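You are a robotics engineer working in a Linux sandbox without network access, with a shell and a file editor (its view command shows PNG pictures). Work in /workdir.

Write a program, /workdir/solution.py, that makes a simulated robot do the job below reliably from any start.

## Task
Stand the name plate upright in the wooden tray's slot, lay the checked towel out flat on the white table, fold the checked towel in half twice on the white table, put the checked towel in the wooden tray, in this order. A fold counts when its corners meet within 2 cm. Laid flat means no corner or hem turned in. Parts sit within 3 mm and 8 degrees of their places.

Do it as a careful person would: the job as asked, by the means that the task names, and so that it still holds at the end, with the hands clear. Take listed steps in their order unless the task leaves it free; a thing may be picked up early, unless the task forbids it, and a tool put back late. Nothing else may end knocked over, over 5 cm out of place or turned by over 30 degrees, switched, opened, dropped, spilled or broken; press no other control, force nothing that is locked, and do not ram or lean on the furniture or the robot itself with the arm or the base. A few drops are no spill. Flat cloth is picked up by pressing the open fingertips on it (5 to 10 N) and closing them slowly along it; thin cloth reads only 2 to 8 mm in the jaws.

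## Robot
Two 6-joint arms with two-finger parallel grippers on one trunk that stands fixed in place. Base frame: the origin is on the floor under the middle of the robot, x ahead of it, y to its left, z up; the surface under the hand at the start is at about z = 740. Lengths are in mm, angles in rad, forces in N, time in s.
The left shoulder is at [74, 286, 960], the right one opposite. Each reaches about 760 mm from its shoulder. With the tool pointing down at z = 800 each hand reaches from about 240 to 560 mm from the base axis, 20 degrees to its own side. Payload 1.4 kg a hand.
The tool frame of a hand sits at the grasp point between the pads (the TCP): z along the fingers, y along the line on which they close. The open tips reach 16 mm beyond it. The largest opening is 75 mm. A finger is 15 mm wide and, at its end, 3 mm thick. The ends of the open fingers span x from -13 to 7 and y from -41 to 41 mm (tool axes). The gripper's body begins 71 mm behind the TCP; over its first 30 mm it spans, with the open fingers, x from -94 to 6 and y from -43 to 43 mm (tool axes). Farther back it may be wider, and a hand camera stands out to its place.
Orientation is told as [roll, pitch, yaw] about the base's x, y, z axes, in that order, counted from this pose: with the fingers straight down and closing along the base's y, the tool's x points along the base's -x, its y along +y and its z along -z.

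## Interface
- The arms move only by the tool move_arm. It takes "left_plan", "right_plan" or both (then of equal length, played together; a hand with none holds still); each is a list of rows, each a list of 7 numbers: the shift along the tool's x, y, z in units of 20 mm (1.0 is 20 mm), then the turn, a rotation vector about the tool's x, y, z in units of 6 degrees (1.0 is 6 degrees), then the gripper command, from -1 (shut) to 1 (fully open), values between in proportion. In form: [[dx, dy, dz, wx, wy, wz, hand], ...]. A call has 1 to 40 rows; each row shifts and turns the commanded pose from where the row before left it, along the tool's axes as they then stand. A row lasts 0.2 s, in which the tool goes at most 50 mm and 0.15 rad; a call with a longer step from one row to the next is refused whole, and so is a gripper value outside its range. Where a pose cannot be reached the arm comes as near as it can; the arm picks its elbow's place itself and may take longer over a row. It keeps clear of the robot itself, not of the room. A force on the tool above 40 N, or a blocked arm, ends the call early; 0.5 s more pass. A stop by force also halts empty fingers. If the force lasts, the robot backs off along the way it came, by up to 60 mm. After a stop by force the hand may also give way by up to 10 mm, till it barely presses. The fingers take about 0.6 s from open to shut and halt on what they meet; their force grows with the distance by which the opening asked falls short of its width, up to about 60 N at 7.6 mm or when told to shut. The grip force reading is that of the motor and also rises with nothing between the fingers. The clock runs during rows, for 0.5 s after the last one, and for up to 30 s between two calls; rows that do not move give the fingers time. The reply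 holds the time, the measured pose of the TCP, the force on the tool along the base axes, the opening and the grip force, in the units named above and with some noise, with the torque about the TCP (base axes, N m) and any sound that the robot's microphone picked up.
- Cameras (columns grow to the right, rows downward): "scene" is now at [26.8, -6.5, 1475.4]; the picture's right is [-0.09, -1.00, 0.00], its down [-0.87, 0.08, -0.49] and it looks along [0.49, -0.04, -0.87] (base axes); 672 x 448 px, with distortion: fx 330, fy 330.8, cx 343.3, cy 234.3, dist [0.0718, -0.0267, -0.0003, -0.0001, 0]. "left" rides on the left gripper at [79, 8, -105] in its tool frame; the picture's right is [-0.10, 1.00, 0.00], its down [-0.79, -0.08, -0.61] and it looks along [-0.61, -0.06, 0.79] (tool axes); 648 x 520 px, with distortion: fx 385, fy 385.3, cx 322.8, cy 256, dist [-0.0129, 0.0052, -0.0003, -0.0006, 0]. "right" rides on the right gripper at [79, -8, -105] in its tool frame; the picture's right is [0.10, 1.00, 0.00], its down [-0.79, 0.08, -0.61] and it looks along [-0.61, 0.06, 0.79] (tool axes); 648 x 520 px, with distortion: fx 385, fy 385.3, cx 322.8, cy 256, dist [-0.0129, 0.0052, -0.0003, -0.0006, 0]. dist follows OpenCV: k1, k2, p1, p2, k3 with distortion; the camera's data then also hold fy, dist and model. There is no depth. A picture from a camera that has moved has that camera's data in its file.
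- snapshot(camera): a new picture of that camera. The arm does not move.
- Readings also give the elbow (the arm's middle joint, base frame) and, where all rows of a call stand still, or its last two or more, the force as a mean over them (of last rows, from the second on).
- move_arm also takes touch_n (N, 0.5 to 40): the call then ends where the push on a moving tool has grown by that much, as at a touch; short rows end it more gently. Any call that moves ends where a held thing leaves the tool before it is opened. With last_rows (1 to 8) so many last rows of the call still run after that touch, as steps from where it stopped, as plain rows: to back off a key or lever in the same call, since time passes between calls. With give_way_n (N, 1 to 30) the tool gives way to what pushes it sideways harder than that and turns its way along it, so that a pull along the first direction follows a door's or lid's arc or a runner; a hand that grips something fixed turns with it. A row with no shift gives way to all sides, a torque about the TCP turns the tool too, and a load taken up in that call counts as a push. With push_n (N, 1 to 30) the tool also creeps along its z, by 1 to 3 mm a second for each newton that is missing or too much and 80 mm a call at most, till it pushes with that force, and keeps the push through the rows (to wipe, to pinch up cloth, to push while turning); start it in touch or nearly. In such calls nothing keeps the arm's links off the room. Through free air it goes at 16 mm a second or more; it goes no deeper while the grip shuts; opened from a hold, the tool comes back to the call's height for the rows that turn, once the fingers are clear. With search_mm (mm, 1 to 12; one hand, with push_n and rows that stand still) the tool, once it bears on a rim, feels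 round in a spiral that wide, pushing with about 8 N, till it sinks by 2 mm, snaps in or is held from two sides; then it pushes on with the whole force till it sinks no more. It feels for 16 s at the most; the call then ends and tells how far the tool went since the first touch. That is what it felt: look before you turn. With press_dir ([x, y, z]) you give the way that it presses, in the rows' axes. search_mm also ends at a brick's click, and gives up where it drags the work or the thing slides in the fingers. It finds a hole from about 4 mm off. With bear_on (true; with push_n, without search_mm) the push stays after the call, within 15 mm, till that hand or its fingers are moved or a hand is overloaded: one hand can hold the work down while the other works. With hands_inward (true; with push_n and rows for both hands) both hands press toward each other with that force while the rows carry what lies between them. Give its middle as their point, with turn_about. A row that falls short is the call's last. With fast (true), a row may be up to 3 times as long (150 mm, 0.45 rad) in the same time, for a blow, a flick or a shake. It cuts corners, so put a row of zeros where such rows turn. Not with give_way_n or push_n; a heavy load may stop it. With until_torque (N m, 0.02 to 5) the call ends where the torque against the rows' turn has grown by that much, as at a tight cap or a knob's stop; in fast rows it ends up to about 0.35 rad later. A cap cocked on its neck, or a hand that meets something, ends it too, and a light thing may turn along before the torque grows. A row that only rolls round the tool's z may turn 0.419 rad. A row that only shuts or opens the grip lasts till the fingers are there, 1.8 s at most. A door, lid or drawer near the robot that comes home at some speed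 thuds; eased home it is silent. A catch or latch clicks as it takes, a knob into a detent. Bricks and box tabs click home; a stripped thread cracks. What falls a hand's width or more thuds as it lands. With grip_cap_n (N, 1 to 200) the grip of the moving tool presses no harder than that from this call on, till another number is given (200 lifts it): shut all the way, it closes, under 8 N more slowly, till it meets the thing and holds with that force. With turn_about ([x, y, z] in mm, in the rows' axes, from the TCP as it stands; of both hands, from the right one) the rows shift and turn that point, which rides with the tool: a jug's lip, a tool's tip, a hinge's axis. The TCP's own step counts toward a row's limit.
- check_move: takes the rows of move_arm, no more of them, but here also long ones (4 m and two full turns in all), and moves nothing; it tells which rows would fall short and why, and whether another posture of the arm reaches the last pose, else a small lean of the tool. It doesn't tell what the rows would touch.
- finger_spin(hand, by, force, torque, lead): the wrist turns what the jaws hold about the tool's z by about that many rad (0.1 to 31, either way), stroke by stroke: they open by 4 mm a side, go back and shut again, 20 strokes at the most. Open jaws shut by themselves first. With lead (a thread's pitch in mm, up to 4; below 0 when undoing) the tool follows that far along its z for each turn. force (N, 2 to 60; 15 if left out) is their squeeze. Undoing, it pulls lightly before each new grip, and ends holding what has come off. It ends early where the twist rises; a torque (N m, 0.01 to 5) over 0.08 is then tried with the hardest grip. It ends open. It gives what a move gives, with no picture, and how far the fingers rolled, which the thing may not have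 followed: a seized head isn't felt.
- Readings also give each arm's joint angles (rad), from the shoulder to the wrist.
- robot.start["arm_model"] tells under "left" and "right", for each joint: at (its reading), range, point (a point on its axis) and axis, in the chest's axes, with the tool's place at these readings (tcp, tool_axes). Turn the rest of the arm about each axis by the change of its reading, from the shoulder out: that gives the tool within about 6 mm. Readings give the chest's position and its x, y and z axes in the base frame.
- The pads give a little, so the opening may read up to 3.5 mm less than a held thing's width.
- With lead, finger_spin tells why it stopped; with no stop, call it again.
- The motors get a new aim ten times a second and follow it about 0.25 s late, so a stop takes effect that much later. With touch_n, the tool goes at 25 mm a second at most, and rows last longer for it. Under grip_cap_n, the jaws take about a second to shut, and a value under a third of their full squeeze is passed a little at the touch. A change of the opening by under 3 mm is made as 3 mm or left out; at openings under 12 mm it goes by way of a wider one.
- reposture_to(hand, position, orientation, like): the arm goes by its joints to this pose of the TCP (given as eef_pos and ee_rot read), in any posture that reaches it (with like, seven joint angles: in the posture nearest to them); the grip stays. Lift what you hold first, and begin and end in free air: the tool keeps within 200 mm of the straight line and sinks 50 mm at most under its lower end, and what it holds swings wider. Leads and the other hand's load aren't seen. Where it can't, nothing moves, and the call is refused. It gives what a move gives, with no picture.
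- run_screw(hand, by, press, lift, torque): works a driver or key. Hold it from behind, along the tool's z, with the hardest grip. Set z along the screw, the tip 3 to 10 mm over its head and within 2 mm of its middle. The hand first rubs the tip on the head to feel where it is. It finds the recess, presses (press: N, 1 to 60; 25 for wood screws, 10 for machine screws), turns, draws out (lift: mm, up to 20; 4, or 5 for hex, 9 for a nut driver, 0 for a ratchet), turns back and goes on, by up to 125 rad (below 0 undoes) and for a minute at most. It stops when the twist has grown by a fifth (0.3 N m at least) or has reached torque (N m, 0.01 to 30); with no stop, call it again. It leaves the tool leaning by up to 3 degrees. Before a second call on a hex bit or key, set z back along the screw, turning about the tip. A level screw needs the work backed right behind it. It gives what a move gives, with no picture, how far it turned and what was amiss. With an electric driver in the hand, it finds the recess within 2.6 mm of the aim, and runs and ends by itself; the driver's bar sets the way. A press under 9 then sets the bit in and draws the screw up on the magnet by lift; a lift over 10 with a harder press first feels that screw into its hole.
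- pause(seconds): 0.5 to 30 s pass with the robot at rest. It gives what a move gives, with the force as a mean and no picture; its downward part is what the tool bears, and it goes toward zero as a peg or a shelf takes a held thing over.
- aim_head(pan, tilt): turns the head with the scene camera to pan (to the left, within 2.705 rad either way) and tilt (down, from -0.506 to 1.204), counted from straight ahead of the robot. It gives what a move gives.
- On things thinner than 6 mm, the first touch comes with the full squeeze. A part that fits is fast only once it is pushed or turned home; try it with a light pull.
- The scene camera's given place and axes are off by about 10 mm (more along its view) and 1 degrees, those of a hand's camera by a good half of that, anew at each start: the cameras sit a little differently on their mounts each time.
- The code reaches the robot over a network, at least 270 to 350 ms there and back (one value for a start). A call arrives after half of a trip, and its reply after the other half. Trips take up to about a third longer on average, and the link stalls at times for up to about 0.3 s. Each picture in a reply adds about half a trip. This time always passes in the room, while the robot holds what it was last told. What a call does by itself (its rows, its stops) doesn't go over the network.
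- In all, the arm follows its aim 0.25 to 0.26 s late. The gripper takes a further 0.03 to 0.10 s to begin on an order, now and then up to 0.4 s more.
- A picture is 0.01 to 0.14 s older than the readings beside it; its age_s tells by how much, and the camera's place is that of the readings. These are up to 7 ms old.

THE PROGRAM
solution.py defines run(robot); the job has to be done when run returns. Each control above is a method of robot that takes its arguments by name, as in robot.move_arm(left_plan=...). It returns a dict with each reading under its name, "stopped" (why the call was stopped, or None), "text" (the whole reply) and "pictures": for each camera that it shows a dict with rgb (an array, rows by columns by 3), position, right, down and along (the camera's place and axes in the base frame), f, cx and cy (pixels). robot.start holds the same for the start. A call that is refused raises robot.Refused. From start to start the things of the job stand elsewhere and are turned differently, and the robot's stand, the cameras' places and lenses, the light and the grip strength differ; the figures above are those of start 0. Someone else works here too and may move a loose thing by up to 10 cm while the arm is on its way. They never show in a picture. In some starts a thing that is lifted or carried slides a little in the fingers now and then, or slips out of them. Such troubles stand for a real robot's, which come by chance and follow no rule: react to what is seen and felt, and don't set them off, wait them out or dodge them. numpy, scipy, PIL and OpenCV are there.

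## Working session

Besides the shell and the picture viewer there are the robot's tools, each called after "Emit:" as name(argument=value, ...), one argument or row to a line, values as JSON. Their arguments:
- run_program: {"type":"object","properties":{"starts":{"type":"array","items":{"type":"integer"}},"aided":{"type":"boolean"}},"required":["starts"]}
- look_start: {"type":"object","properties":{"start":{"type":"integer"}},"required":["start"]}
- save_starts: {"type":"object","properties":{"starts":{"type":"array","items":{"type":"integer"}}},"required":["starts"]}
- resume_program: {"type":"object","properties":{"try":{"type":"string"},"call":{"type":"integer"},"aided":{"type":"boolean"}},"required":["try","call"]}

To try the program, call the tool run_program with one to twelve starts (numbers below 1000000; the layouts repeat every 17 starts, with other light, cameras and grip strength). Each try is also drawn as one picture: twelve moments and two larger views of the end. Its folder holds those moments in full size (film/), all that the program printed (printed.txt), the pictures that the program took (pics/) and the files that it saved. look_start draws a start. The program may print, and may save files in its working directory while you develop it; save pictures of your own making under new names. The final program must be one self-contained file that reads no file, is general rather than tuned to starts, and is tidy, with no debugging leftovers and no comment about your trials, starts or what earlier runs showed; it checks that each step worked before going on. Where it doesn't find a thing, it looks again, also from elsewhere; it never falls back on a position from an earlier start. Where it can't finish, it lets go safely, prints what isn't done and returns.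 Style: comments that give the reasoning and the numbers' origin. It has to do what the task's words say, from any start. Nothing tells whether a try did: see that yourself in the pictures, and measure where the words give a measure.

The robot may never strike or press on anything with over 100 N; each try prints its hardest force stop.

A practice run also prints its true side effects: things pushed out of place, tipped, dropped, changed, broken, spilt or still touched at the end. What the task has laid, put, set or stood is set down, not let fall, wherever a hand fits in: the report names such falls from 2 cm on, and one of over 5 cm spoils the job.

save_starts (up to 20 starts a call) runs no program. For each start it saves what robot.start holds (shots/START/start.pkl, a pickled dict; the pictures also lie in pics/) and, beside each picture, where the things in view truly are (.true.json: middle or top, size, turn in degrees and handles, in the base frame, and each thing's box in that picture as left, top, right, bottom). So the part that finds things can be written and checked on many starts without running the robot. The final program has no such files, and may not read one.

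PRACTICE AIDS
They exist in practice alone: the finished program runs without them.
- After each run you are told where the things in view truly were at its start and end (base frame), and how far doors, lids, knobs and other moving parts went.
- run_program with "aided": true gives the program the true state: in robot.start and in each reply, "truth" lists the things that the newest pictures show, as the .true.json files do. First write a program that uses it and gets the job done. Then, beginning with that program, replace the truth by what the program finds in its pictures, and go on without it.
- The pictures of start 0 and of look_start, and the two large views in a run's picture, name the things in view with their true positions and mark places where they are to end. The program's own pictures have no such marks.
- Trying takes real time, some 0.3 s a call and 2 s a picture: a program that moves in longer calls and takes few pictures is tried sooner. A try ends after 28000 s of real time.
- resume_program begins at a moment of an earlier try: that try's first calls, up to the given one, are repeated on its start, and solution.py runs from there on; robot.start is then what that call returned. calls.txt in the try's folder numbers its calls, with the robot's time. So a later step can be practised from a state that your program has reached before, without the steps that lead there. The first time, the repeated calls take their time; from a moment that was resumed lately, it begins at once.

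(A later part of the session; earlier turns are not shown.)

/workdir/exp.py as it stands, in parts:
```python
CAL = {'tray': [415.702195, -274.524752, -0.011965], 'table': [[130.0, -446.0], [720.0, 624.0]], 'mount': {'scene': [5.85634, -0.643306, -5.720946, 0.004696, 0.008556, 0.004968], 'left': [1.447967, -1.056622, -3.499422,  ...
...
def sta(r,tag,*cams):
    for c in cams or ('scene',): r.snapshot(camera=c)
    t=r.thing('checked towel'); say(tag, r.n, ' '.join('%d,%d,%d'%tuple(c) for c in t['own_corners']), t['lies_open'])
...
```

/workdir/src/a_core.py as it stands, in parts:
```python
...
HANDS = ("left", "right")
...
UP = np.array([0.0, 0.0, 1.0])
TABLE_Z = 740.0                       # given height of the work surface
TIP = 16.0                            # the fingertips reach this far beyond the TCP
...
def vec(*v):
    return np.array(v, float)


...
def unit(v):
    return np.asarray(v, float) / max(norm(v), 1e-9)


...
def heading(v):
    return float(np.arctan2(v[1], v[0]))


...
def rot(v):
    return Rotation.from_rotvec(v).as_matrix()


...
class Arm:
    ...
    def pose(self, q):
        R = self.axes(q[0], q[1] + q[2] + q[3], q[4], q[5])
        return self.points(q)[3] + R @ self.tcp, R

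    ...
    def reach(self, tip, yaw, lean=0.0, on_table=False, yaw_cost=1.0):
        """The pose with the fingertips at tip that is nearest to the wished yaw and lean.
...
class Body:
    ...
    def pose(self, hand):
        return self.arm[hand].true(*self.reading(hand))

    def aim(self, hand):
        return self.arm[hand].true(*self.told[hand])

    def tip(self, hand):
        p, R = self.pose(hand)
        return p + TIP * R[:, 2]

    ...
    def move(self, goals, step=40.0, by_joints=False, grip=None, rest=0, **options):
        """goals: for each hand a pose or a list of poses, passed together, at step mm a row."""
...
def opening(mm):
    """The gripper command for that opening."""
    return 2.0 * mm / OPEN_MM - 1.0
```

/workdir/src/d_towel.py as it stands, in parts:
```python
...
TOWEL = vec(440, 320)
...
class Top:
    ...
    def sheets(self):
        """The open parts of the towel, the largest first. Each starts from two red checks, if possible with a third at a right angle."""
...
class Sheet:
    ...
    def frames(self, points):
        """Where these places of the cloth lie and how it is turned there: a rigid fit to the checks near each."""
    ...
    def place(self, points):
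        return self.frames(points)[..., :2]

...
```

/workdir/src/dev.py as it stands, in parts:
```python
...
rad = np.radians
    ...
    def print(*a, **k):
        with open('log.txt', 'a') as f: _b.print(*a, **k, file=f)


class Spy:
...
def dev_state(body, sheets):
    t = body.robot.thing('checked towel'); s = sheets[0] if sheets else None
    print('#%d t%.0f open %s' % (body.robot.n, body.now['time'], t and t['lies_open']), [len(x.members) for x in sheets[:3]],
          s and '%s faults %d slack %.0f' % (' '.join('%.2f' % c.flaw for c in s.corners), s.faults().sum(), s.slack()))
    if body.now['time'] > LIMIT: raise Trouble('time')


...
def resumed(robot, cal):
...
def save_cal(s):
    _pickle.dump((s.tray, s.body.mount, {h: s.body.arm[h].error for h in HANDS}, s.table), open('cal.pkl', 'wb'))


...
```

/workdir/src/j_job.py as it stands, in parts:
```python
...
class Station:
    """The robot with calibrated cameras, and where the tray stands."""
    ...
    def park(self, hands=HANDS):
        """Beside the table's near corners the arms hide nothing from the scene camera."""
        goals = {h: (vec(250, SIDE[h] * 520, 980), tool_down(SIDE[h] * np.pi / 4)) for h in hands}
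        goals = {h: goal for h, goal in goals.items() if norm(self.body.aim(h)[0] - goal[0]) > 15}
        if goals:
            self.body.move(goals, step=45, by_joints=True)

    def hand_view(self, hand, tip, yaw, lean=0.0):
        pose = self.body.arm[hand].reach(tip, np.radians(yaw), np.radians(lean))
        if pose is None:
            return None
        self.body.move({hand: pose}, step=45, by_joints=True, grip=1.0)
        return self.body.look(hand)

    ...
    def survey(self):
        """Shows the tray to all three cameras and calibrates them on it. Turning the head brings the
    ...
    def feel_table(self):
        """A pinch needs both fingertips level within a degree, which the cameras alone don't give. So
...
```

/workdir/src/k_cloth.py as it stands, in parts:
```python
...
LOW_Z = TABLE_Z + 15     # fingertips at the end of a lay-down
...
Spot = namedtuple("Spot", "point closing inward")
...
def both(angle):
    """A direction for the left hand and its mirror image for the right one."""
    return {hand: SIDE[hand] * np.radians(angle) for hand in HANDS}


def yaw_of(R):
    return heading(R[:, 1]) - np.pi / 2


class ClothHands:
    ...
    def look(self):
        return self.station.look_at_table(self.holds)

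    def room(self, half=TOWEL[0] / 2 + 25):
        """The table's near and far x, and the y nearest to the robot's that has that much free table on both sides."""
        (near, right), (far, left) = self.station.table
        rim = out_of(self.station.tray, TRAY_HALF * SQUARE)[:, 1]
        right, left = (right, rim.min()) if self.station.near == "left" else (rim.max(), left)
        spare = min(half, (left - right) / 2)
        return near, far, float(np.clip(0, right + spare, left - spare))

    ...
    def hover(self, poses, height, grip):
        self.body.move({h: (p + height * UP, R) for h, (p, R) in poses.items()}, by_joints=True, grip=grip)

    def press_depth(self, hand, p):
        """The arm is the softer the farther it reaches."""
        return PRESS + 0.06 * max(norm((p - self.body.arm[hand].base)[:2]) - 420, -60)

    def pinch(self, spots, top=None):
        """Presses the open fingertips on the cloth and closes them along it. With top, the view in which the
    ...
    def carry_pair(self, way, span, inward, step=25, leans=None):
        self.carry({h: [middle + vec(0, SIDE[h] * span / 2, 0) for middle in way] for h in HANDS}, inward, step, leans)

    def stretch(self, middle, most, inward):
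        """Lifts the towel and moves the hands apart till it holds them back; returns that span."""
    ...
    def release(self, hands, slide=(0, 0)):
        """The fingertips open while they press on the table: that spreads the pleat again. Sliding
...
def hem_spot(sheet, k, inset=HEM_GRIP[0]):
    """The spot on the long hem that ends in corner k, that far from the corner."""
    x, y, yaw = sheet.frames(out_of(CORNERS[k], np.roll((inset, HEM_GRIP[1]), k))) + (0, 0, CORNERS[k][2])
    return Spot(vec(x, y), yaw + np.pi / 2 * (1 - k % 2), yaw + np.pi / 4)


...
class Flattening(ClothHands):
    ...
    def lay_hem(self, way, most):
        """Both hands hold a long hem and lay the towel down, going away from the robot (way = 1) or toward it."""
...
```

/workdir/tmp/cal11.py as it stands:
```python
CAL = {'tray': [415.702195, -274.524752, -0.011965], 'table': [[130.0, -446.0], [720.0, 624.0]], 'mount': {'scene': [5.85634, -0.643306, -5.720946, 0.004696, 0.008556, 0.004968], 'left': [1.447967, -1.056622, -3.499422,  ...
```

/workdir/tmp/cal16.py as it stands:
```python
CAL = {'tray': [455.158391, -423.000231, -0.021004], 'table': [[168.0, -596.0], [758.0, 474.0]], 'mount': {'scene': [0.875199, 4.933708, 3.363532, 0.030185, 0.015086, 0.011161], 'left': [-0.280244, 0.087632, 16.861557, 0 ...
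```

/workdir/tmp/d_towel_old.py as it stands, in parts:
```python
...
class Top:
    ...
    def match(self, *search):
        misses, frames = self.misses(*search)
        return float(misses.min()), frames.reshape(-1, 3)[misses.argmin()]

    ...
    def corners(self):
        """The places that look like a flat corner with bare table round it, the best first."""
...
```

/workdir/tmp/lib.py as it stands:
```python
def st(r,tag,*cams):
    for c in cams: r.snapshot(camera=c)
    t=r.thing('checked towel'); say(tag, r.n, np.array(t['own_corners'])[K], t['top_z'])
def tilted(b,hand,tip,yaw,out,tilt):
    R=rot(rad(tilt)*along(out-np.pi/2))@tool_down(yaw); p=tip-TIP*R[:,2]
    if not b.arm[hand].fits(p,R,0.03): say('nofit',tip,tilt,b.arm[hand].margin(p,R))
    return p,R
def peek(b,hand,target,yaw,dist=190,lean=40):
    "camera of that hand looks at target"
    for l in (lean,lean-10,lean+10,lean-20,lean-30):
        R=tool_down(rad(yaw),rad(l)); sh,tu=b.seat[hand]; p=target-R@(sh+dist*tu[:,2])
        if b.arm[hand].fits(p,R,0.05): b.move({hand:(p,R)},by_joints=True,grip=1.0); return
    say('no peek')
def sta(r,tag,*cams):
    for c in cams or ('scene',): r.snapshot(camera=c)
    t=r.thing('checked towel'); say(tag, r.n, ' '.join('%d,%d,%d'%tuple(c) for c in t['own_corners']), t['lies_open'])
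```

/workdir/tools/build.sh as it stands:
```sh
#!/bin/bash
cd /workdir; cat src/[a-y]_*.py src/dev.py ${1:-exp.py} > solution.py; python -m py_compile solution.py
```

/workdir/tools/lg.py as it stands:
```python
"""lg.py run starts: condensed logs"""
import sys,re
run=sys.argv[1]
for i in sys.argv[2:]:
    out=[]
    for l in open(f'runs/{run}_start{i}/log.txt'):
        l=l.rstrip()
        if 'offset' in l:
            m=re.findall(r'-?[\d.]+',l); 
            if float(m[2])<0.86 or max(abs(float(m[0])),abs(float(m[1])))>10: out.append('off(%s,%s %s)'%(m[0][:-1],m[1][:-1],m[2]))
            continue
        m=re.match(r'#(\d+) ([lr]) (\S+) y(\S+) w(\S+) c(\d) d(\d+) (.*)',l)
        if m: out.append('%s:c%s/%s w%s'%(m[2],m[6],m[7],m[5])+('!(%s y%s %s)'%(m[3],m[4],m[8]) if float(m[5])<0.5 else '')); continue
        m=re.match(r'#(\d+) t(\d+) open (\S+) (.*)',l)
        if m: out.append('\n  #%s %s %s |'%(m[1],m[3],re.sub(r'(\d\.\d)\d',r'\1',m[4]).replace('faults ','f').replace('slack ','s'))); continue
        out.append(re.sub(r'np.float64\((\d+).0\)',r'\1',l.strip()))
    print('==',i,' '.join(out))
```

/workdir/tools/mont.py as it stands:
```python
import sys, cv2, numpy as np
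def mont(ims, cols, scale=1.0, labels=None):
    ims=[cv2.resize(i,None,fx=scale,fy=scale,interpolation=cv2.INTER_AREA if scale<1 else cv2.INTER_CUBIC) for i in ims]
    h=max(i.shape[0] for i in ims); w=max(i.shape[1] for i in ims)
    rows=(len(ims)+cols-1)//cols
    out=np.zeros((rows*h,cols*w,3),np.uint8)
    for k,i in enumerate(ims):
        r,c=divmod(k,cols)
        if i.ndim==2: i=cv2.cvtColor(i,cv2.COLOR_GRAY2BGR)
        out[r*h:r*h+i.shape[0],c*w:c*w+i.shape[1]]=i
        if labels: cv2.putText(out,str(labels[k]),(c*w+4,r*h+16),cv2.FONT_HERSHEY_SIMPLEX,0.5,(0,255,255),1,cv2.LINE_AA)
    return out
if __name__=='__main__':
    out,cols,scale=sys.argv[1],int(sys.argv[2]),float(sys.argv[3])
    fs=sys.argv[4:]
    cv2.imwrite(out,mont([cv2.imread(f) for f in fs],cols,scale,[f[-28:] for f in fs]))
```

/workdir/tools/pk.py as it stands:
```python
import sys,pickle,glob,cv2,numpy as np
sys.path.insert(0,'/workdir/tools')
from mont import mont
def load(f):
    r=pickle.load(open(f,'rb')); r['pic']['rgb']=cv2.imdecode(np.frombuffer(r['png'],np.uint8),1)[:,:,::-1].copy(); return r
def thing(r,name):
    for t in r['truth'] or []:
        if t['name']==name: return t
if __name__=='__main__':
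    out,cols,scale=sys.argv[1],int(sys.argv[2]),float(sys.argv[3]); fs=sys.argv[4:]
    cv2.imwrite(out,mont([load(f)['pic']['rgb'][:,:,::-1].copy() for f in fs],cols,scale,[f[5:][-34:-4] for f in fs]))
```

Emit:
resume_program(
  try="040_start11",
  call=136,
  aided=true,
)

```text
start 11: the program ran to its end; ended at 396 s after 41 calls; force stops 0; side effects: none; picture: runs/045_start11/film.png
truly, at the start (base frame, mm): name plate middle [181.0, -220.0, 768.0], turned -94.0 degrees; checked towel middle [397.0, 388.0, 759.0], its own corners [[358.0, 395.0, 741.0], [289.0, 314.0, 770.0], [395.0, 294.0, 741.0], [558.0, 437.0, 741.0]], 30% lying open; white table top [430.0, 95.0, 740.0], turned -90.0 degrees; linen tray top [420.0, -270.0, 746.0], turned -90.0 degrees; wooden tray middle [411.0, -270.0, 755.0], turned -90.0 degrees
truly, at the end (base frame, mm): name plate middle [181.0, -220.0, 768.0], turned -94.0 degrees; checked towel middle [422.0, 61.0, 741.0], its own corners [[268.0, -161.0, 741.0], [534.0, -106.0, 741.0], [576.0, 280.0, 741.0], [261.0, 276.0, 741.0]], 99% lying open; white table top [430.0, 95.0, 740.0], turned -90.0 degrees; linen tray top [439.0, -310.0, 746.0], turned -84.0 degrees; wooden tray middle [431.0, -310.0, 755.0], turned -84.0 degrees
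start 3 264,-159,741 530,-109,741 581,276,741 265,278,741 0.99
up 15 450,-162,1043 439,-142,805 460,278,792 448,279,1042 0.09
high 17 452,-160,1109 443,-143,873 464,280,860 451,280,1108 0.1
[ 660.    54.5 1045. ] 19 663,-161,1029 649,-144,795 670,277,778 660,279,1024 0.12
[612.1  54.5 994.5] 21 618,-161,981 605,-132,744 645,278,741 616,279,981 0.13
[564.3  54.5 947.3] 23 569,-161,934 597,-109,741 645,278,741 565,279,934 0.26
[516.4  54.5 903.8] 25 518,-161,892 597,-108,741 644,277,741 512,279,889 0.42
[468.6  54.5 864.4] 27 470,-160,846 595,-107,741 644,277,741 465,280,848 0.56
[420.7  54.5 830. ] 29 424,-161,812 595,-107,741 644,277,741 417,280,814 0.71
[372.9  54.5 802.1] 31 377,-160,784 582,-104,741 624,282,741 370,280,786 0.8
[325.   54.5 785. ] 33 318,-162,775 545,-106,741 586,281,741 313,277,777 0.86
[312.   54.5 755. ] 35 309,-163,746 544,-106,741 584,282,741 301,277,747 0.89
end 41 268,-161,741 534,-106,741 576,280,741 261,276,741 0.99
```

```bash
cd /workdir; cat > tmp/e.py <<'E'
def run(robot):
    r,s=resumed(robot,CAL); b=s.body; f=Flattening(s)
    near,far,y=f.room(); inward=both(-45); ahead=vec(-1,0); span=421
    f.holds={h:inward[h]-yaw_of(b.aim(h)[1]) for h in HANDS}
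    for x,z in ((660,1045),(650,1020),(600,1005),(550,995),(500,985),(450,975),(400,965),(350,940),(300,915)):
        f.carry_pair([vec(x,y,z)],span,inward); sta(r,'%s %s'%(x,z))
    f.carry_pair([vec(350,y,1000),vec(450,y,1130)],span,inward); sta(r,'high')
    start,end=vec(min(far-60,700),y),vec(max(near+50,280),y)
    glide=f.glide(start,end-45*ahead,1045,785)+[np.r_[end-32*ahead,LOW_Z]]
    f.carry_pair(glide,span,inward,leans=[0]*7+[-rad(35)]*2)
    f.release(HANDS,32*ahead); f.look(); sta(r,'end')
E
cat tmp/cal11.py tmp/lib.py tmp/e.py > exp.py; tools/build.sh; sed -n 145,156p runs/045_start11/calls.txt
```

```text
145 348.4 s move_arm
146 351.9 s move_arm
147 353.4 s move_arm
148 357.0 s move_arm
149 358.1 s move_arm
150 359.1 s move_arm
151 359.5 s snapshot
152 361.2 s move_arm
153 361.5 s snapshot
154 364.8 s move_arm
155 365.4 s snapshot
156 367.2 s move_arm
```

```bash
cd /workdir; cat >> tmp/lib.py <<'E'
def grab(r,f,far=False,z=1060):
    top=f.look(); sheet=top.sheets()[0]; sta(r,'start')
    first=min((0,2),key=lambda k:sheet.corners[k].frame[0]*(-1 if far else 1))
    spots=sorted((hem_spot(sheet,k) for k in (first,first+1)),key=lambda s:-s.point[1])
    f.pinch(dict(zip(HANDS,spots)),top)
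    near,_,y=f.room(); inward=both(-135 if far else -45)
    span=f.stretch(vec(450,y,z),424,inward); sta(r,'up'); return span,inward
E
cat > tmp/e.py <<'E'
def run(robot):
    r,s=resumed(robot,CAL); b=s.body; f=Flattening(s)
    near,far,y=f.room(); ahead=vec(-1,0); span,inward=grab(r,f)
    for x,z in ((660,1045),(650,1020),(600,1005),(550,995),(500,985),(450,975),(400,965),(350,940),(300,915)):
        f.carry_pair([vec(x,y,z)],span,inward); sta(r,'%s %s'%(x,z))
    f.carry_pair([vec(350,y,1000),vec(450,y,1130)],span,inward); sta(r,'high')
    start,end=vec(min(far-60,700),y),vec(max(near+50,280),y)
    glide=f.glide(start,end-45*ahead,1045,785)+[np.r_[end-32*ahead,LOW_Z]]
    f.carry_pair(glide,span,inward,leans=[0]*7+[-rad(35)]*2)
    f.release(HANDS,32*ahead); f.look(); sta(r,'end')
E
cat tmp/cal11.py tmp/lib.py tmp/e.py > exp.py; tools/build.sh
```

```text
(no output)
```

Emit:
resume_program(
  try="040_start11",
  call=136,
  aided=true,
)

```text
start 11: the program ran to its end; ended at 404 s after 42 calls; force stops 0; side effects: none; picture: runs/046_start11/film.png
truly, at the start (base frame, mm): name plate middle [181.0, -220.0, 768.0], turned -94.0 degrees; checked towel middle [397.0, 388.0, 759.0], its own corners [[358.0, 395.0, 741.0], [289.0, 314.0, 770.0], [395.0, 294.0, 741.0], [558.0, 437.0, 741.0]], 30% lying open; white table top [430.0, 95.0, 740.0], turned -90.0 degrees; linen tray top [420.0, -270.0, 746.0], turned -90.0 degrees; wooden tray middle [411.0, -270.0, 755.0], turned -90.0 degrees
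truly, at the end (base frame, mm): name plate middle [181.0, -220.0, 768.0], turned -94.0 degrees; checked towel middle [421.0, 91.0, 741.0], its own corners [[263.0, -129.0, 741.0], [530.0, -77.0, 741.0], [578.0, 308.0, 741.0], [262.0, 308.0, 741.0]], 98% lying open; white table top [430.0, 95.0, 740.0], turned -90.0 degrees; linen tray top [439.0, -310.0, 746.0], turned -84.0 degrees; wooden tray middle [431.0, -310.0, 755.0], turned -84.0 degrees
start 3 264,-159,741 530,-109,741 581,276,741 265,278,741 0.99
up 15 449,-162,1041 437,-141,803 461,279,792 447,279,1042 0.09
660 1045 17 660,-130,1028 641,-113,795 664,310,781 660,310,1027 0.11
650 1020 19 654,-130,1009 639,-112,776 661,308,759 652,310,1006 0.12
600 1005 21 605,-131,988 594,-112,752 643,306,741 603,309,984 0.15
550 995 23 556,-131,976 572,-96,741 598,311,741 551,309,978 0.2
500 985 25 505,-130,966 528,-83,741 565,310,741 498,310,966 0.22
450 975 27 454,-130,957 484,-77,741 531,309,741 448,310,958 0.25
400 965 29 404,-131,946 449,-73,741 491,309,741 397,310,948 0.29
350 940 31 352,-130,922 440,-73,741 476,311,741 345,310,924 0.43
300 915 33 302,-132,899 413,-75,741 450,310,741 294,308,898 0.5
high 35 449,-131,1113 443,-112,877 465,308,863 447,309,1111 0.13
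end 42 263,-129,741 530,-77,741 578,308,741 262,308,741 0.98
```

```bash
cd /workdir; cat >> tmp/lib.py <<'E'
def fold_at(r,f,sheet,top,v,way,endx):
    b=f.body; spots=[]
    for u,inn in ((14,0),(426,np.pi)):
        x,y,yaw=sheet.frames(vec(u,v)); spots.append(Spot(vec(x,y),yaw+np.pi/2,yaw+inn))
    spots.sort(key=lambda s:-s.point[1])
    f.pinch(dict(zip(HANDS,spots)),top)
    near,far,y=f.room(); inward=both(-90); ahead=vec(way,0); long=max(v,320-v)
    span=f.stretch(vec(450,y,TABLE_Z+long+25),424,inward); sta(r,'up')
    end=vec(endx,y)
    f.carry_pair(f.glide(end-(long+55)*ahead,end,TABLE_Z+long+10,LOW_Z),span,inward); sta(r,'down')
    f.release(HANDS)
E
cat > tmp/e.py <<'E'
def run(robot):
    r,s=resumed(robot,CAL); b=s.body; f=Flattening(s)
    top=f.look(); sheet=top.sheets()[0]; k=int(np.argmax([c.flaw for c in sheet.corners]))
    v=210 if k<2 else 110
    way=1 if sheet.corners[k].frame[0]>sheet.place(TOWEL/2)[0] else -1
    fold_at(r,f,sheet,top,v,way,520 if way>0 else 300)
    top=f.look(); sheets=top.sheets(); dev_state(b,sheets); sta(r,'folded')
    for h,yy in (('left',200),('right',-150)):
        s.hand_view(h,vec(330 if way>0 else 470,yy,860),0)
E
cat tmp/cal11.py tmp/lib.py tmp/e.py > exp.py; tools/build.sh
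```

```text
(no output)
```

Emit:
resume_program(
  try="040_start11",
  call=136,
  aided=true,
)

```text
start 11: the program ran to its end; ended at 384 s after 26 calls; force stops 0; side effects: none; picture: runs/047_start11/film.png
truly, at the start (base frame, mm): name plate middle [181.0, -220.0, 768.0], turned -94.0 degrees; checked towel middle [397.0, 388.0, 759.0], its own corners [[358.0, 395.0, 741.0], [289.0, 314.0, 770.0], [395.0, 294.0, 741.0], [558.0, 437.0, 741.0]], 30% lying open; white table top [430.0, 95.0, 740.0], turned -90.0 degrees; linen tray top [420.0, -270.0, 746.0], turned -90.0 degrees; wooden tray middle [411.0, -270.0, 755.0], turned -90.0 degrees
truly, at the end (base frame, mm): name plate middle [181.0, -220.0, 768.0], turned -94.0 degrees; checked towel middle [439.0, 60.0, 742.0], its own corners [[421.0, -158.0, 743.0], [335.0, -153.0, 750.0], [322.0, 274.0, 741.0], [414.0, 274.0, 743.0]], 64% lying open; white table top [430.0, 95.0, 740.0], turned -90.0 degrees; linen tray top [439.0, -310.0, 746.0], turned -84.0 degrees; wooden tray middle [431.0, -310.0, 755.0], turned -84.0 degrees
up 14 448,-159,879 431,-139,793 455,280,783 449,278,879 0.06
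down 16 437,-159,743 346,-154,752 341,280,741 434,278,743 0.6
folded 22 421,-158,743 335,-153,750 322,274,741 414,274,743 0.64
```

```bash
cd /workdir; python tools/pk.py tmp/z.png 3 0.8 runs/047_start11/s02[246]*.pkl; tail -3 runs/047_start11/log.txt
```

```text
#10 r 366,-147 y89 w2.2 c0 d84 r-0.4 M-0.22 z2 F9
  span 424 lag 8
#21 t375 open 0.64 [55] 0.06 0.10 1.73 2.00 faults 88 slack 13
```

View /workdir/tmp/z.png

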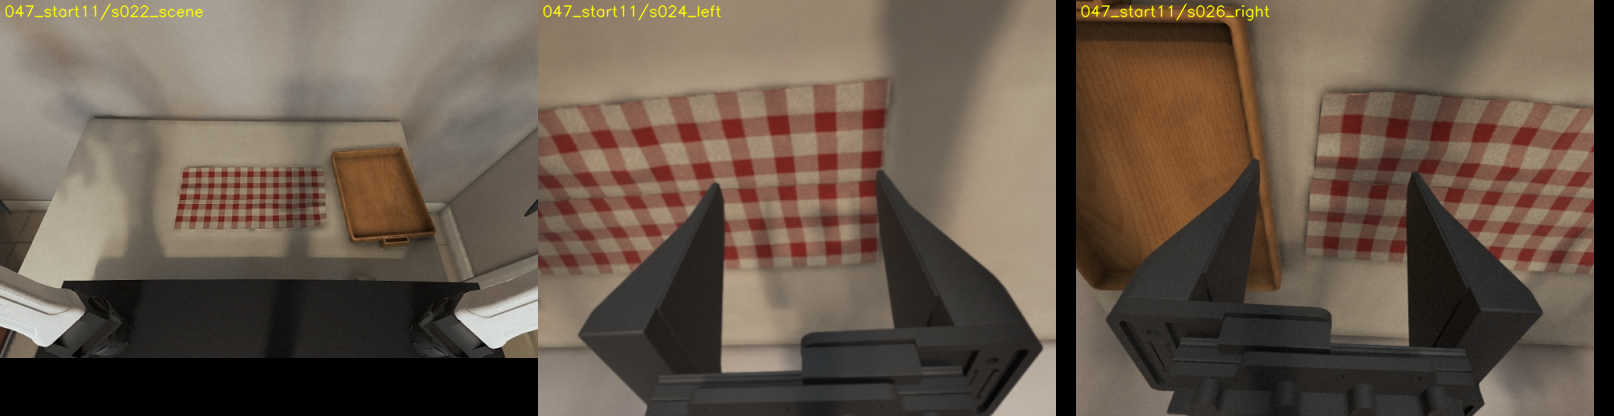

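```bash
cd /workdir; cat >> tmp/lib.py <<'E'
def hem_pass(r,f,first,sheet,top):
    spots=sorted((hem_spot(sheet,k) for k in (first,first+1)),key=lambda s:-s.point[1])
    f.pinch(dict(zip(HANDS,spots)),top)
    way = 1 if np.sin(spots[0].inward - heading(spots[1].point - spots[0].point)) < 0 else -1
    f.lay_hem(way,424)
    top=f.look(); sheets=top.sheets(); dev_state(f.body,sheets); sta(r,'pass %d'%way); return top,sheets[0]
E
cat > tmp/e.py <<'E'
def run(robot):
    r,s=resumed(robot,CAL); b=s.body; f=Flattening(s)
    top=f.look(); sheet=top.sheets()[0]; k=int(np.argmax([c.flaw for c in sheet.corners]))
    v=210 if k<2 else 110
    way=1 if sheet.corners[k].frame[0]>sheet.place(TOWEL/2)[0] else -1
    fold_at(r,f,sheet,top,v,way,520 if way>0 else 300)
    top=f.look(); sheets=top.sheets(); dev_state(b,sheets); sta(r,'folded'); sheet=sheets[0]
    first=min((0,2),key=lambda k:sheet.corners[k].flaw+sheet.corners[k+1].flaw)
    top,sheet=hem_pass(r,f,first,sheet,top)
    first=min((0,2),key=lambda k:-way*sheet.corners[k].frame[0])
    top,sheet=hem_pass(r,f,first,sheet,top)
E
cat tmp/cal11.py tmp/lib.py tmp/e.py > exp.py; tools/build.sh
```

```text
(no output)
```

Emit:
resume_program(
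  try="040_start11",
  call=136,
  aided=true,
)

```text
start 11: the program ran to its end; ended at 463 s after 59 calls; force stops 0; side effects: none; picture: runs/048_start11/film.png
truly, at the start (base frame, mm): name plate middle [181.0, -220.0, 768.0], turned -94.0 degrees; checked towel middle [397.0, 388.0, 759.0], its own corners [[358.0, 395.0, 741.0], [289.0, 314.0, 770.0], [395.0, 294.0, 741.0], [558.0, 437.0, 741.0]], 30% lying open; white table top [430.0, 95.0, 740.0], turned -90.0 degrees; linen tray top [420.0, -270.0, 746.0], turned -90.0 degrees; wooden tray middle [411.0, -270.0, 755.0], turned -90.0 degrees
truly, at the end (base frame, mm): name plate middle [181.0, -220.0, 768.0], turned -94.0 degrees; checked towel middle [424.0, 70.0, 741.0], its own corners [[575.0, -154.0, 741.0], [263.0, -145.0, 741.0], [272.0, 294.0, 742.0], [586.0, 278.0, 741.0]], 99% lying open; white table top [430.0, 95.0, 740.0], turned -90.0 degrees; linen tray top [439.0, -310.0, 746.0], turned -84.0 degrees; wooden tray middle [431.0, -310.0, 755.0], turned -84.0 degrees
up 14 451,-158,880 435,-141,795 454,279,783 449,278,880 0.06
down 16 440,-160,743 350,-157,752 339,278,741 432,277,743 0.6
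folded 22 419,-159,743 333,-154,750 324,273,741 415,272,743 0.64
pass -1 40 579,-157,741 265,-160,741 260,277,742 576,279,741 1.0
pass 1 59 575,-154,741 263,-145,741 272,294,742 586,278,741 0.99
```

```bash
cd /workdir; cat tmp/cal16.py tmp/lib.py tmp/e.py > exp.py; tools/build.sh
```

```text
(no output)
```

Emit:
resume_program(
  try="040_start16",
  call=94,
  aided=true,
)

```text
start 16: the program ran to its end; ended at 356 s after 58 calls; force stops 0; side effects: none; picture: runs/049_start16/film.png
truly, at the start (base frame, mm): name plate middle [251.0, -455.0, 768.0], turned -66.0 degrees; checked towel middle [447.0, 238.0, 759.0], its own corners [[408.0, 245.0, 741.0], [339.0, 164.0, 770.0], [445.0, 144.0, 741.0], [608.0, 287.0, 741.0]], 30% lying open; white table top [480.0, -55.0, 740.0], turned -90.0 degrees; linen tray top [470.0, -420.0, 746.0], turned -90.0 degrees; wooden tray middle [461.0, -420.0, 755.0], turned -90.0 degrees
truly, at the end (base frame, mm): name plate middle [251.0, -455.0, 768.0], turned -66.0 degrees; checked towel middle [424.0, 5.0, 741.0], its own corners [[592.0, -204.0, 741.0], [277.0, -221.0, 741.0], [255.0, 216.0, 742.0], [549.0, 206.0, 760.0]], 100% lying open; white table top [480.0, -55.0, 740.0], turned -90.0 degrees; linen tray top [470.0, -420.0, 746.0], turned -90.0 degrees; wooden tray middle [461.0, -420.0, 755.0], turned -90.0 degrees
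up 14 462,-214,782 462,-210,877 457,223,879 473,195,801 0.06
down 16 503,-213,741 412,-212,743 395,222,743 466,201,760 0.6
folded 22 523,-214,741 435,-213,743 423,219,743 492,198,760 0.64
pass 1 40 602,-211,741 291,-214,741 276,217,743 568,198,759 0.99
pass -1 58 592,-204,741 277,-221,741 255,216,742 549,206,760 1.0
```

```bash
cd /workdir; python tools/lg.py 048 11; python tools/lg.py 049 16
```

```text
== 11 l:c3/92 w2.2 r:c0/85 w2.2 span 424 lag 7 
  #21 0.64 [55] 0.0 0.1 1.7 2.0 f88 s14 | l:c2/23 w2.3 r:c1/15 w2.2 span 424 lag 6 
  #39 1.0 [88] 0.0 0.1 0.2 0.0 f0 s6 | l:c3/25 w2.2 r:c0/9 w1.7 span 424 lag 5 
  #58 0.99 [88] 0.2 0.1 0.1 0.0 f0 s10 |
== 16 off(-4,14 0.97) l:c2/96 w2.3 r:c1/107 w2.3 span 424 lag 12 
  #21 0.64 [64] 0.1 1.0 1.7 1.3 f79 s23 | off(-4,14 0.97) l:c3/7 w2.6 r:c1/31 w2.0 span 424 lag 16 
  #39 0.99 [87] 0.0 0.1 0.1 1.0 f1 s12 | off(-6,12 0.97) l:c2/21 w2.3 r:c1/21 w2.3 span 424 lag 16 
  #57 1.0 [87] 0.1 0.1 0.1 1.0 f1 s10 |
```

```bash
cd /workdir
cat > tools/pin.py <<'E'
import sys,re,glob,numpy as np
rows=[]
for run in sys.argv[1:]:
  for f in glob.glob(f'runs/{run}_start*/log.txt'):
    for l in open(f):
        m=re.match(r'#(\d+) ([lr]) (-?\d+),(-?\d+) y(\S+) w(\S+) c(\d) d(\d+) r(\S+) M(\S+) z(\S+) F(\S+)',l)
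        if m:
            x,y=float(m[3]),float(m[4]); rows.append((np.hypot(x-60,y-(300 if m[2]=='l' else -300)),m[2],f.split('start')[1].split('/')[0],*map(float,(m[5],m[6],m[8],m[9],m[10],m[11],m[12]))))
rows.sort()
for lo,hi in ((0,300),(300,380),(380,440),(440,480),(480,520),(520,700)):
    g=[r for r in rows if lo<=r[0]<hi]; ok=[r for r in g if r[4]>0.5]
    if not g: continue
    sg=lambda r: 1 if r[1]=='l' else -1
    A=np.array([(r[6]*sg(r),r[7]*sg(r),r[8],r[9]) for r in ok])
    print(lo,hi,len(ok),'/',len(g),'ok mean',A.mean(0).round(2),'sd',A.std(0).round(2))
    for r in g:
        if r[4]<=0.5: print('     R%d %s s%s yaw%d d%d r%.1f M%.2f z%d F%d'%(r[0],r[1],r[2],r[3],r[5],r[6],r[7],r[8],r[9]))
E
python tools/pin.py 040; grep -h -E '^#[0-9]+ [lr] (5[0-9][0-9]|6[0-9][0-9]),' runs/040_start*/log.txt | grep -v w0.0 | head -30
```

```text
0 300 25 / 28 ok mean [ 0.3   0.23  1.52 15.48] sd [0.51 0.21 0.7  3.76]
     R270 r s11 yaw89 d32 r-0.2 M-0.32 z0 F16
     R270 r s11 yaw89 d32 r0.2 M-0.46 z0 F20
     R274 r s11 yaw89 d34 r-0.4 M-0.29 z0 F13
300 380 16 / 17 ok mean [0.57 0.09 2.56 9.25] sd [0.81 0.16 1.27 2.75]
     R325 l s6 yaw-110 d18 r1.2 M0.29 z2 F8
380 440 11 / 11 ok mean [0.13 0.06 2.64 6.91] sd [0.47 0.11 1.15 1.24]
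440 480 9 / 13 ok mean [0.28 0.06 2.89 7.56] sd [0.61 0.12 1.45 1.17]
     R453 l s7 yaw58 d121 r-0.9 M-0.22 z2 F10
     R458 l s9 yaw-125 d45 r0.6 M0.11 z3 F8
     R475 l s2 yaw-100 d52 r1.3 M0.11 z2 F6
     R478 l s9 yaw-125 d48 r0.6 M0.19 z3 F8
480 520 33 / 44 ok mean [0.3  0.16 3.12 7.58] sd [0.63 0.1  1.9  1.44]
     R480 l s6 yaw-91 d65 r1.6 M0.11 z3 F5
     R483 l s2 yaw-100 d91 r1.4 M0.17 z3 F7
     R483 l s4 yaw-89 d64 r1.0 M0.16 z2 F7
     R484 l s7 yaw58 d42 r-0.8 M-0.14 z2 F6
     R497 l s4 yaw-89 d100 r0.8 M0.22 z2 F10
     R498 l s2 yaw-100 d53 r1.6 M0.16 z3 F6
     R499 l s9 yaw-125 d52 r0.9 M0.20 z3 F9
     R502 l s7 yaw58 d50 r-0.8 M-0.16 z2 F9
     R502 l s6 yaw-91 d60 r1.5 M0.24 z2 F6
     R509 l s6 yaw-92 d69 r1.9 M0.11 z4 F5
     R511 l s4 yaw-89 d62 r1.0 M0.24 z3 F8
520 700 13 / 19 ok mean [-0.02  0.07  5.69  7.54] sd [1.13 0.16 2.09 1.34]
     R545 r s9 yaw-4 d24 r-0.1 M0.00 z106 F-1
     R545 r s9 yaw-4 d24 r0.3 M0.01 z109 F0
     R545 r s9 yaw-4 d24 r0.6 M0.00 z111 F1
     R566 l s4 yaw-60 d42 r1.7 M0.16 z5 F6
     R567 l s4 yaw-53 d41 r2.9 M0.13 z6 F7
     R583 l s4 yaw-53 d40 r2.1 M0.12 z6 F6
#54 l 569,266 y-74 w2.3 c3 d23 r0.4 M0.16 z1 F6
#83 l 515,127 y-107 w2.3 c2 d25 r0.3 M0.21 z2 F7
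#54 l 514,415 y-75 w2.0 c3 d26 r0.6 M0.11 z2 F6
#84 l 519,276 y-106 w2.2 c2 d21 r0.5 M0.19 z2 F8
#54 l 560,257 y-74 w2.0 c3 d44 r0.6 M0.25 z2 F8
#102 l 536,230 y-87 w2.3 c2 d26 r0.3 M0.15 z1 F6
#102 r 544,-162 y91 w2.3 c1 d30 r-0.8 M-0.32 z2 F8
#119 l 551,199 y-89 w2.3 c2 d27 r0.4 M0.20 z2 F8
#119 r 555,-195 y90 w2.3 c1 d28 r-0.7 M-0.21 z2 F6
#136 l 556,196 y-89 w2.3 c2 d28 r0.3 M0.16 z2 F6
#136 r 554,-195 y90 w2.3 c1 d30 r-0.5 M-0.20 z2 F7
#153 l 552,198 y-89 w2.3 c2 d24 r0.4 M0.17 z2 F8
#153 r 556,-195 y90 w2.3 c1 d31 r-0.7 M-0.26 z2 F8
#170 l 552,194 y-89 w2.6 c2 d25 r0.7 M0.14 z2 F7
#170 r 554,-199 y90 w2.3 c1 d30 r-0.5 M-0.20 z2 F7
#54 l 567,272 y-74 w2.1 c3 d22 r0.5 M0.14 z2 F7
#137 l 530,172 y-87 w1.9 c2 d22 r0.9 M0.11 z2 F5
#137 r 545,-227 y92 w2.5 c1 d17 r-1.0 M-0.09 z2 F6
#54 l 510,266 y-76 w2.3 c3 d29 r0.5 M0.21 z0 F8
#122 l 575,206 y-92 w2.0 c2 d28 r0.7 M0.17 z2 F8
#122 r 556,-180 y88 w2.3 c1 d20 r-0.9 M-0.29 z3 F9
#54 l 560,404 y-75 w2.0 c3 d40 r0.5 M0.15 z2 F9
#112 r 530,-73 y87 w2.3 c1 d25 r-0.5 M-0.19 z3 F7
#137 r 535,-70 y78 w2.3 c1 d26 r-1.0 M-0.24 z3 F8
#153 r 544,-67 y76 w2.3 c1 d27 r-0.5 M-0.34 z4 F9
#54 l 566,274 y-74 w2.3 c3 d19 r0.4 M0.13 z2 F8
#125 l 506,43 y-83 w2.0 c0 d25 r0.2 M0.21 z3 F10
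#55 l 562,321 y-74 w2.3 c3 d29 r1.4 M0.24 z2 F6
#63 r 518,7 y9 w3.1 c1 d46 r0.9 M0.09 z6 F8
#122 r 545,-238 y88 w2.3 c0 d19 r-0.8 M-0.26 z3 F7
```

```bash
cd /workdir; cat > exp.py <<'E'
def run(robot):
    r=Spy(robot,False); s=Station(r); s.survey(); s.feel_table(); save_cal(s); b=s.body; f=Flattening(s); x0=s.table[0][0]
    for hand,x,y,yaw in (('left',520,130,-90),('left',max(x0+60,300),130,-90),('left',600,130,-70),('right',520,-70,90),('right',420,50,0)):
        p,R=b.arm[hand].reach(vec(x,y,TABLE_Z),rad(yaw),on_table=True,yaw_cost=2.0); out=[]
        f.hover({hand:(p,R)},55,opening(44))
        for d in (-4,-3,-2,-1,0,1,2,3):
            n=unit(np.cross(R[:,1],UP)); R2=rot(rad(d)*n)@R; p2=p+TIP*(R[:,2]-R2[:,2])
            b.move({hand:(p2+25*UP,R2)},step=20)
            b.move({hand:[(p2+12*UP,R2),(p2-f.press_depth(hand,p)*UP,R2)]},step=9,rest=1)
            out.append((np.degrees(b.pose(hand)[1][2,1]),b.pose(hand)[1][:,0]@b.now[hand+'_moment'],b.tip(hand)[2]-TABLE_Z,b.now[hand+'_wrist_force'][2]))
        o=np.array(out); print(hand[0],'%d,%d y%d'%(x,y,np.degrees(yaw_of(R))),'r',o[:,0],'M',(o[:,1]*100).round().astype(int),'z%.1f F%.0f'%(o[4,2],o[4,3]))
        f.hover({hand:(p,R)},80,1.0); s.park([hand])
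E
tools/build.sh
```

```text
(no output)
```

Emit:
run_program(
  starts=[4,6,7,11],
  aided=true,
)

```text
start 4: the program ran to its end; ended at 320 s after 143 calls; force stops 0; side effects: none; picture: runs/050_start4/film.png
truly, at the start (base frame, mm): name plate middle [249.0, -356.0, 768.0], turned -122.0 degrees; checked towel middle [447.0, 388.0, 759.0], its own corners [[408.0, 395.0, 741.0], [339.0, 314.0, 770.0], [445.0, 294.0, 741.0], [608.0, 437.0, 741.0]], 30% lying open; white table top [480.0, 95.0, 740.0], turned -90.0 degrees; linen tray top [470.0, -270.0, 746.0], turned -90.0 degrees; wooden tray middle [461.0, -270.0, 755.0], turned -90.0 degrees
truly, at the end (base frame, mm): name plate middle [249.0, -356.0, 768.0], turned -122.0 degrees; checked towel middle [447.0, 388.0, 759.0], its own corners [[408.0, 395.0, 741.0], [339.0, 314.0, 770.0], [445.0, 294.0, 741.0], [608.0, 437.0, 741.0]], 30% lying open; white table top [480.0, 95.0, 740.0], turned -90.0 degrees; linen tray top [470.0, -270.0, 746.0], turned -90.0 degrees; wooden tray middle [461.0, -270.0, 755.0], turned -90.0 degrees

start 6: the program ran to its end; ended at 304 s after 144 calls; force stops 0; side effects: none; picture: runs/050_start6/film.png
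truly, at the start (base frame, mm): name plate middle [207.0, -370.0, 768.0], turned -91.0 degrees; checked towel middle [447.0, 288.0, 759.0], its own corners [[408.0, 295.0, 741.0], [339.0, 214.0, 770.0], [445.0, 194.0, 741.0], [608.0, 337.0, 741.0]], 30% lying open; white table top [480.0, -5.0, 740.0], turned -90.0 degrees; linen tray top [470.0, -370.0, 746.0], turned -90.0 degrees; wooden tray middle [461.0, -370.0, 755.0], turned -90.0 degrees
truly, at the end (base frame, mm): name plate middle [207.0, -370.0, 768.0], turned -91.0 degrees; checked towel middle [447.0, 288.0, 759.0], its own corners [[408.0, 295.0, 741.0], [339.0, 214.0, 770.0], [445.0, 194.0, 741.0], [608.0, 337.0, 741.0]], 30% lying open; white table top [480.0, -5.0, 740.0], turned -90.0 degrees; linen tray top [470.0, -370.0, 746.0], turned -90.0 degrees; wooden tray middle [461.0, -370.0, 755.0], turned -90.0 degrees

start 7: the program ran to its end; ended at 313 s after 143 calls; force stops 0; side effects: none; picture: runs/050_start7/film.png
truly, at the start (base frame, mm): name plate middle [358.0, -180.0, 768.0], turned -115.0 degrees; checked towel middle [547.0, 388.0, 759.0], its own corners [[508.0, 395.0, 741.0], [439.0, 314.0, 770.0], [545.0, 294.0, 741.0], [708.0, 437.0, 741.0]], 30% lying open; white table top [580.0, 95.0, 740.0], turned -90.0 degrees; linen tray top [570.0, -270.0, 746.0], turned -90.0 degrees; wooden tray middle [561.0, -270.0, 755.0], turned -90.0 degrees
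truly, at the end (base frame, mm): name plate middle [358.0, -180.0, 768.0], turned -115.0 degrees; checked towel middle [547.0, 388.0, 759.0], its own corners [[508.0, 395.0, 741.0], [439.0, 314.0, 770.0], [545.0, 294.0, 741.0], [708.0, 437.0, 741.0]], 30% lying open; white table top [580.0, 95.0, 740.0], turned -90.0 degrees; linen tray top [570.0, -270.0, 746.0], turned -90.0 degrees

start 11: the program ran to its end; ended at 311 s after 143 calls; force stops 0; side effects: none; picture: runs/050_start11/film.png
truly, at the start (base frame, mm): name plate middle [181.0, -220.0, 768.0], turned -94.0 degrees; checked towel middle [397.0, 388.0, 759.0], its own corners [[358.0, 395.0, 741.0], [289.0, 314.0, 770.0], [395.0, 294.0, 741.0], [558.0, 437.0, 741.0]], 30% lying open; white table top [430.0, 95.0, 740.0], turned -90.0 degrees; linen tray top [420.0, -270.0, 746.0], turned -90.0 degrees; wooden tray middle [411.0, -270.0, 755.0], turned -90.0 degrees
truly, at the end (base frame, mm): name plate middle [181.0, -220.0, 768.0], turned -94.0 degrees; checked towel middle [397.0, 388.0, 759.0], its own corners [[358.0, 395.0, 741.0], [289.0, 314.0, 770.0], [395.0, 294.0, 741.0], [558.0, 437.0, 741.0]], 30% lying open; white table top [430.0, 95.0, 740.0], turned -90.0 degrees; linen tray top [420.0, -270.0, 746.0], turned -90.0 degrees; wooden tray middle [411.0, -270.0, 755.0], turned -90.0 degrees
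```

```bash
cd /workdir; for i in 4 6 7 11; do echo == $i; cat runs/050_start$i/log.txt; done
```

```text
== 4
l 520,130 y-90 r [-3.4 -2.5 -1.4 -0.6  0.2  1.4  2.2  3.4] M [-14  -8  -5 -12  17  22  17  21] z1.2 F7
l 300,130 y-90 r [-3.5 -2.8 -1.8 -0.8  0.   1.3  1.9  3. ] M [-28 -20 -19 -20  18  21  26  23] z0.5 F8
l 600,130 y-70 r [-3.9 -2.9 -1.8 -0.9 -0.1  0.9  2.2  3.1] M [-15 -19 -15 -24  19  17  21  19] z3.5 F8
r 520,-70 y90 r [-4.4 -3.5 -2.5 -1.3 -0.7  0.4  1.3  2.3] M [-21 -25 -24 -19 -16  11  14  13] z1.8 F7
r 420,50 y0 r [-3.4 -2.5 -1.4 -0.6  0.3  1.1  2.1  3.4] M [-13 -16 -15  -9   7  20  27  21] z2.2 F8
== 6
l 520,130 y-90 r [-3.4 -2.3 -1.1 -0.5  0.3  1.3  2.4  3.5] M [-14 -11  -5  -6  24  23  21  30] z0.7 F6
l 300,130 y-90 r [-3.6 -2.8 -1.7 -0.7 -0.1  1.   1.9  3. ] M [-20 -20 -19 -14  30  40  32  37] z1.4 F10
l 600,130 y-70 r [-4.7 -2.9 -2.1 -0.7  0.2  1.2  2.2  3.3] M [-17 -16 -16 -18  25  21  26  30] z1.8 F8
r 520,-70 y90 r [-4.3 -3.6 -2.5 -1.6 -0.4  0.3  1.5  2.6] M [-25 -22 -24 -21 -18 -17  18  14] z2.8 F8
r 420,50 y0 r [-3.3 -2.6 -1.7 -0.8  0.2  1.3  2.3  3.2] M [-17 -17 -14  -9  -1  29  22  27] z4.2 F7
== 7
l 520,130 y-90 r [-3.3 -2.6 -1.7 -0.5  0.4  1.5  2.4  3.5] M [-15 -15 -13   2  13  19  15  21] z1.2 F7
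l 338,130 y-90 r [-3.3 -2.7 -1.6 -0.7  0.2  1.4  2.2  3.4] M [-22 -20 -15 -15  22  27  24  22] z0.9 F9
l 600,130 y-70 r [-3.6 -2.4 -2.  -0.8  0.3  1.4  2.3  3.3] M [-17 -16 -20 -12  17  20  24  12] z3.7 F6
r 520,-70 y90 r [-4.4 -3.7 -2.5 -1.5 -0.6  0.5  1.6  2.2] M [-26 -25 -21 -29 -14  12  13  16] z1.3 F8
r 420,50 y0 r [-3.3 -2.7 -1.7 -0.5  0.2  0.9  2.2  3.3] M [-18 -15 -10 -16  12  18  11  22] z1.9 F6
== 11
l 520,130 y-90 r [-3.2 -2.6 -1.3 -0.9  0.3  1.2  2.3  3.3] M [-11 -15 -13 -13  27  22  18  17] z1.3 F8
l 300,130 y-90 r [-3.7 -3.  -2.  -1.1 -0.1  0.9  1.8  3. ] M [-19 -16 -17 -16  23  27  25  28] z0.6 F9
l 600,130 y-70 r [-3.6 -2.7 -1.8 -0.9  0.1  1.   2.   3.1] M [-20 -15 -18 -20  25  19  16  25] z3.2 F8
r 520,-70 y90 r [-4.4 -3.6 -2.4 -1.8 -0.6  0.6  1.3  2.2] M [-32 -21 -16 -20 -18 -25  15  15] z1.9 F7
r 420,50 y0 r [-3.8 -3.  -1.9 -0.2  0.3  1.3  2.2  3.3] M [ -9 -13  -9 -18   6  27  29  23] z2.9 F7
```

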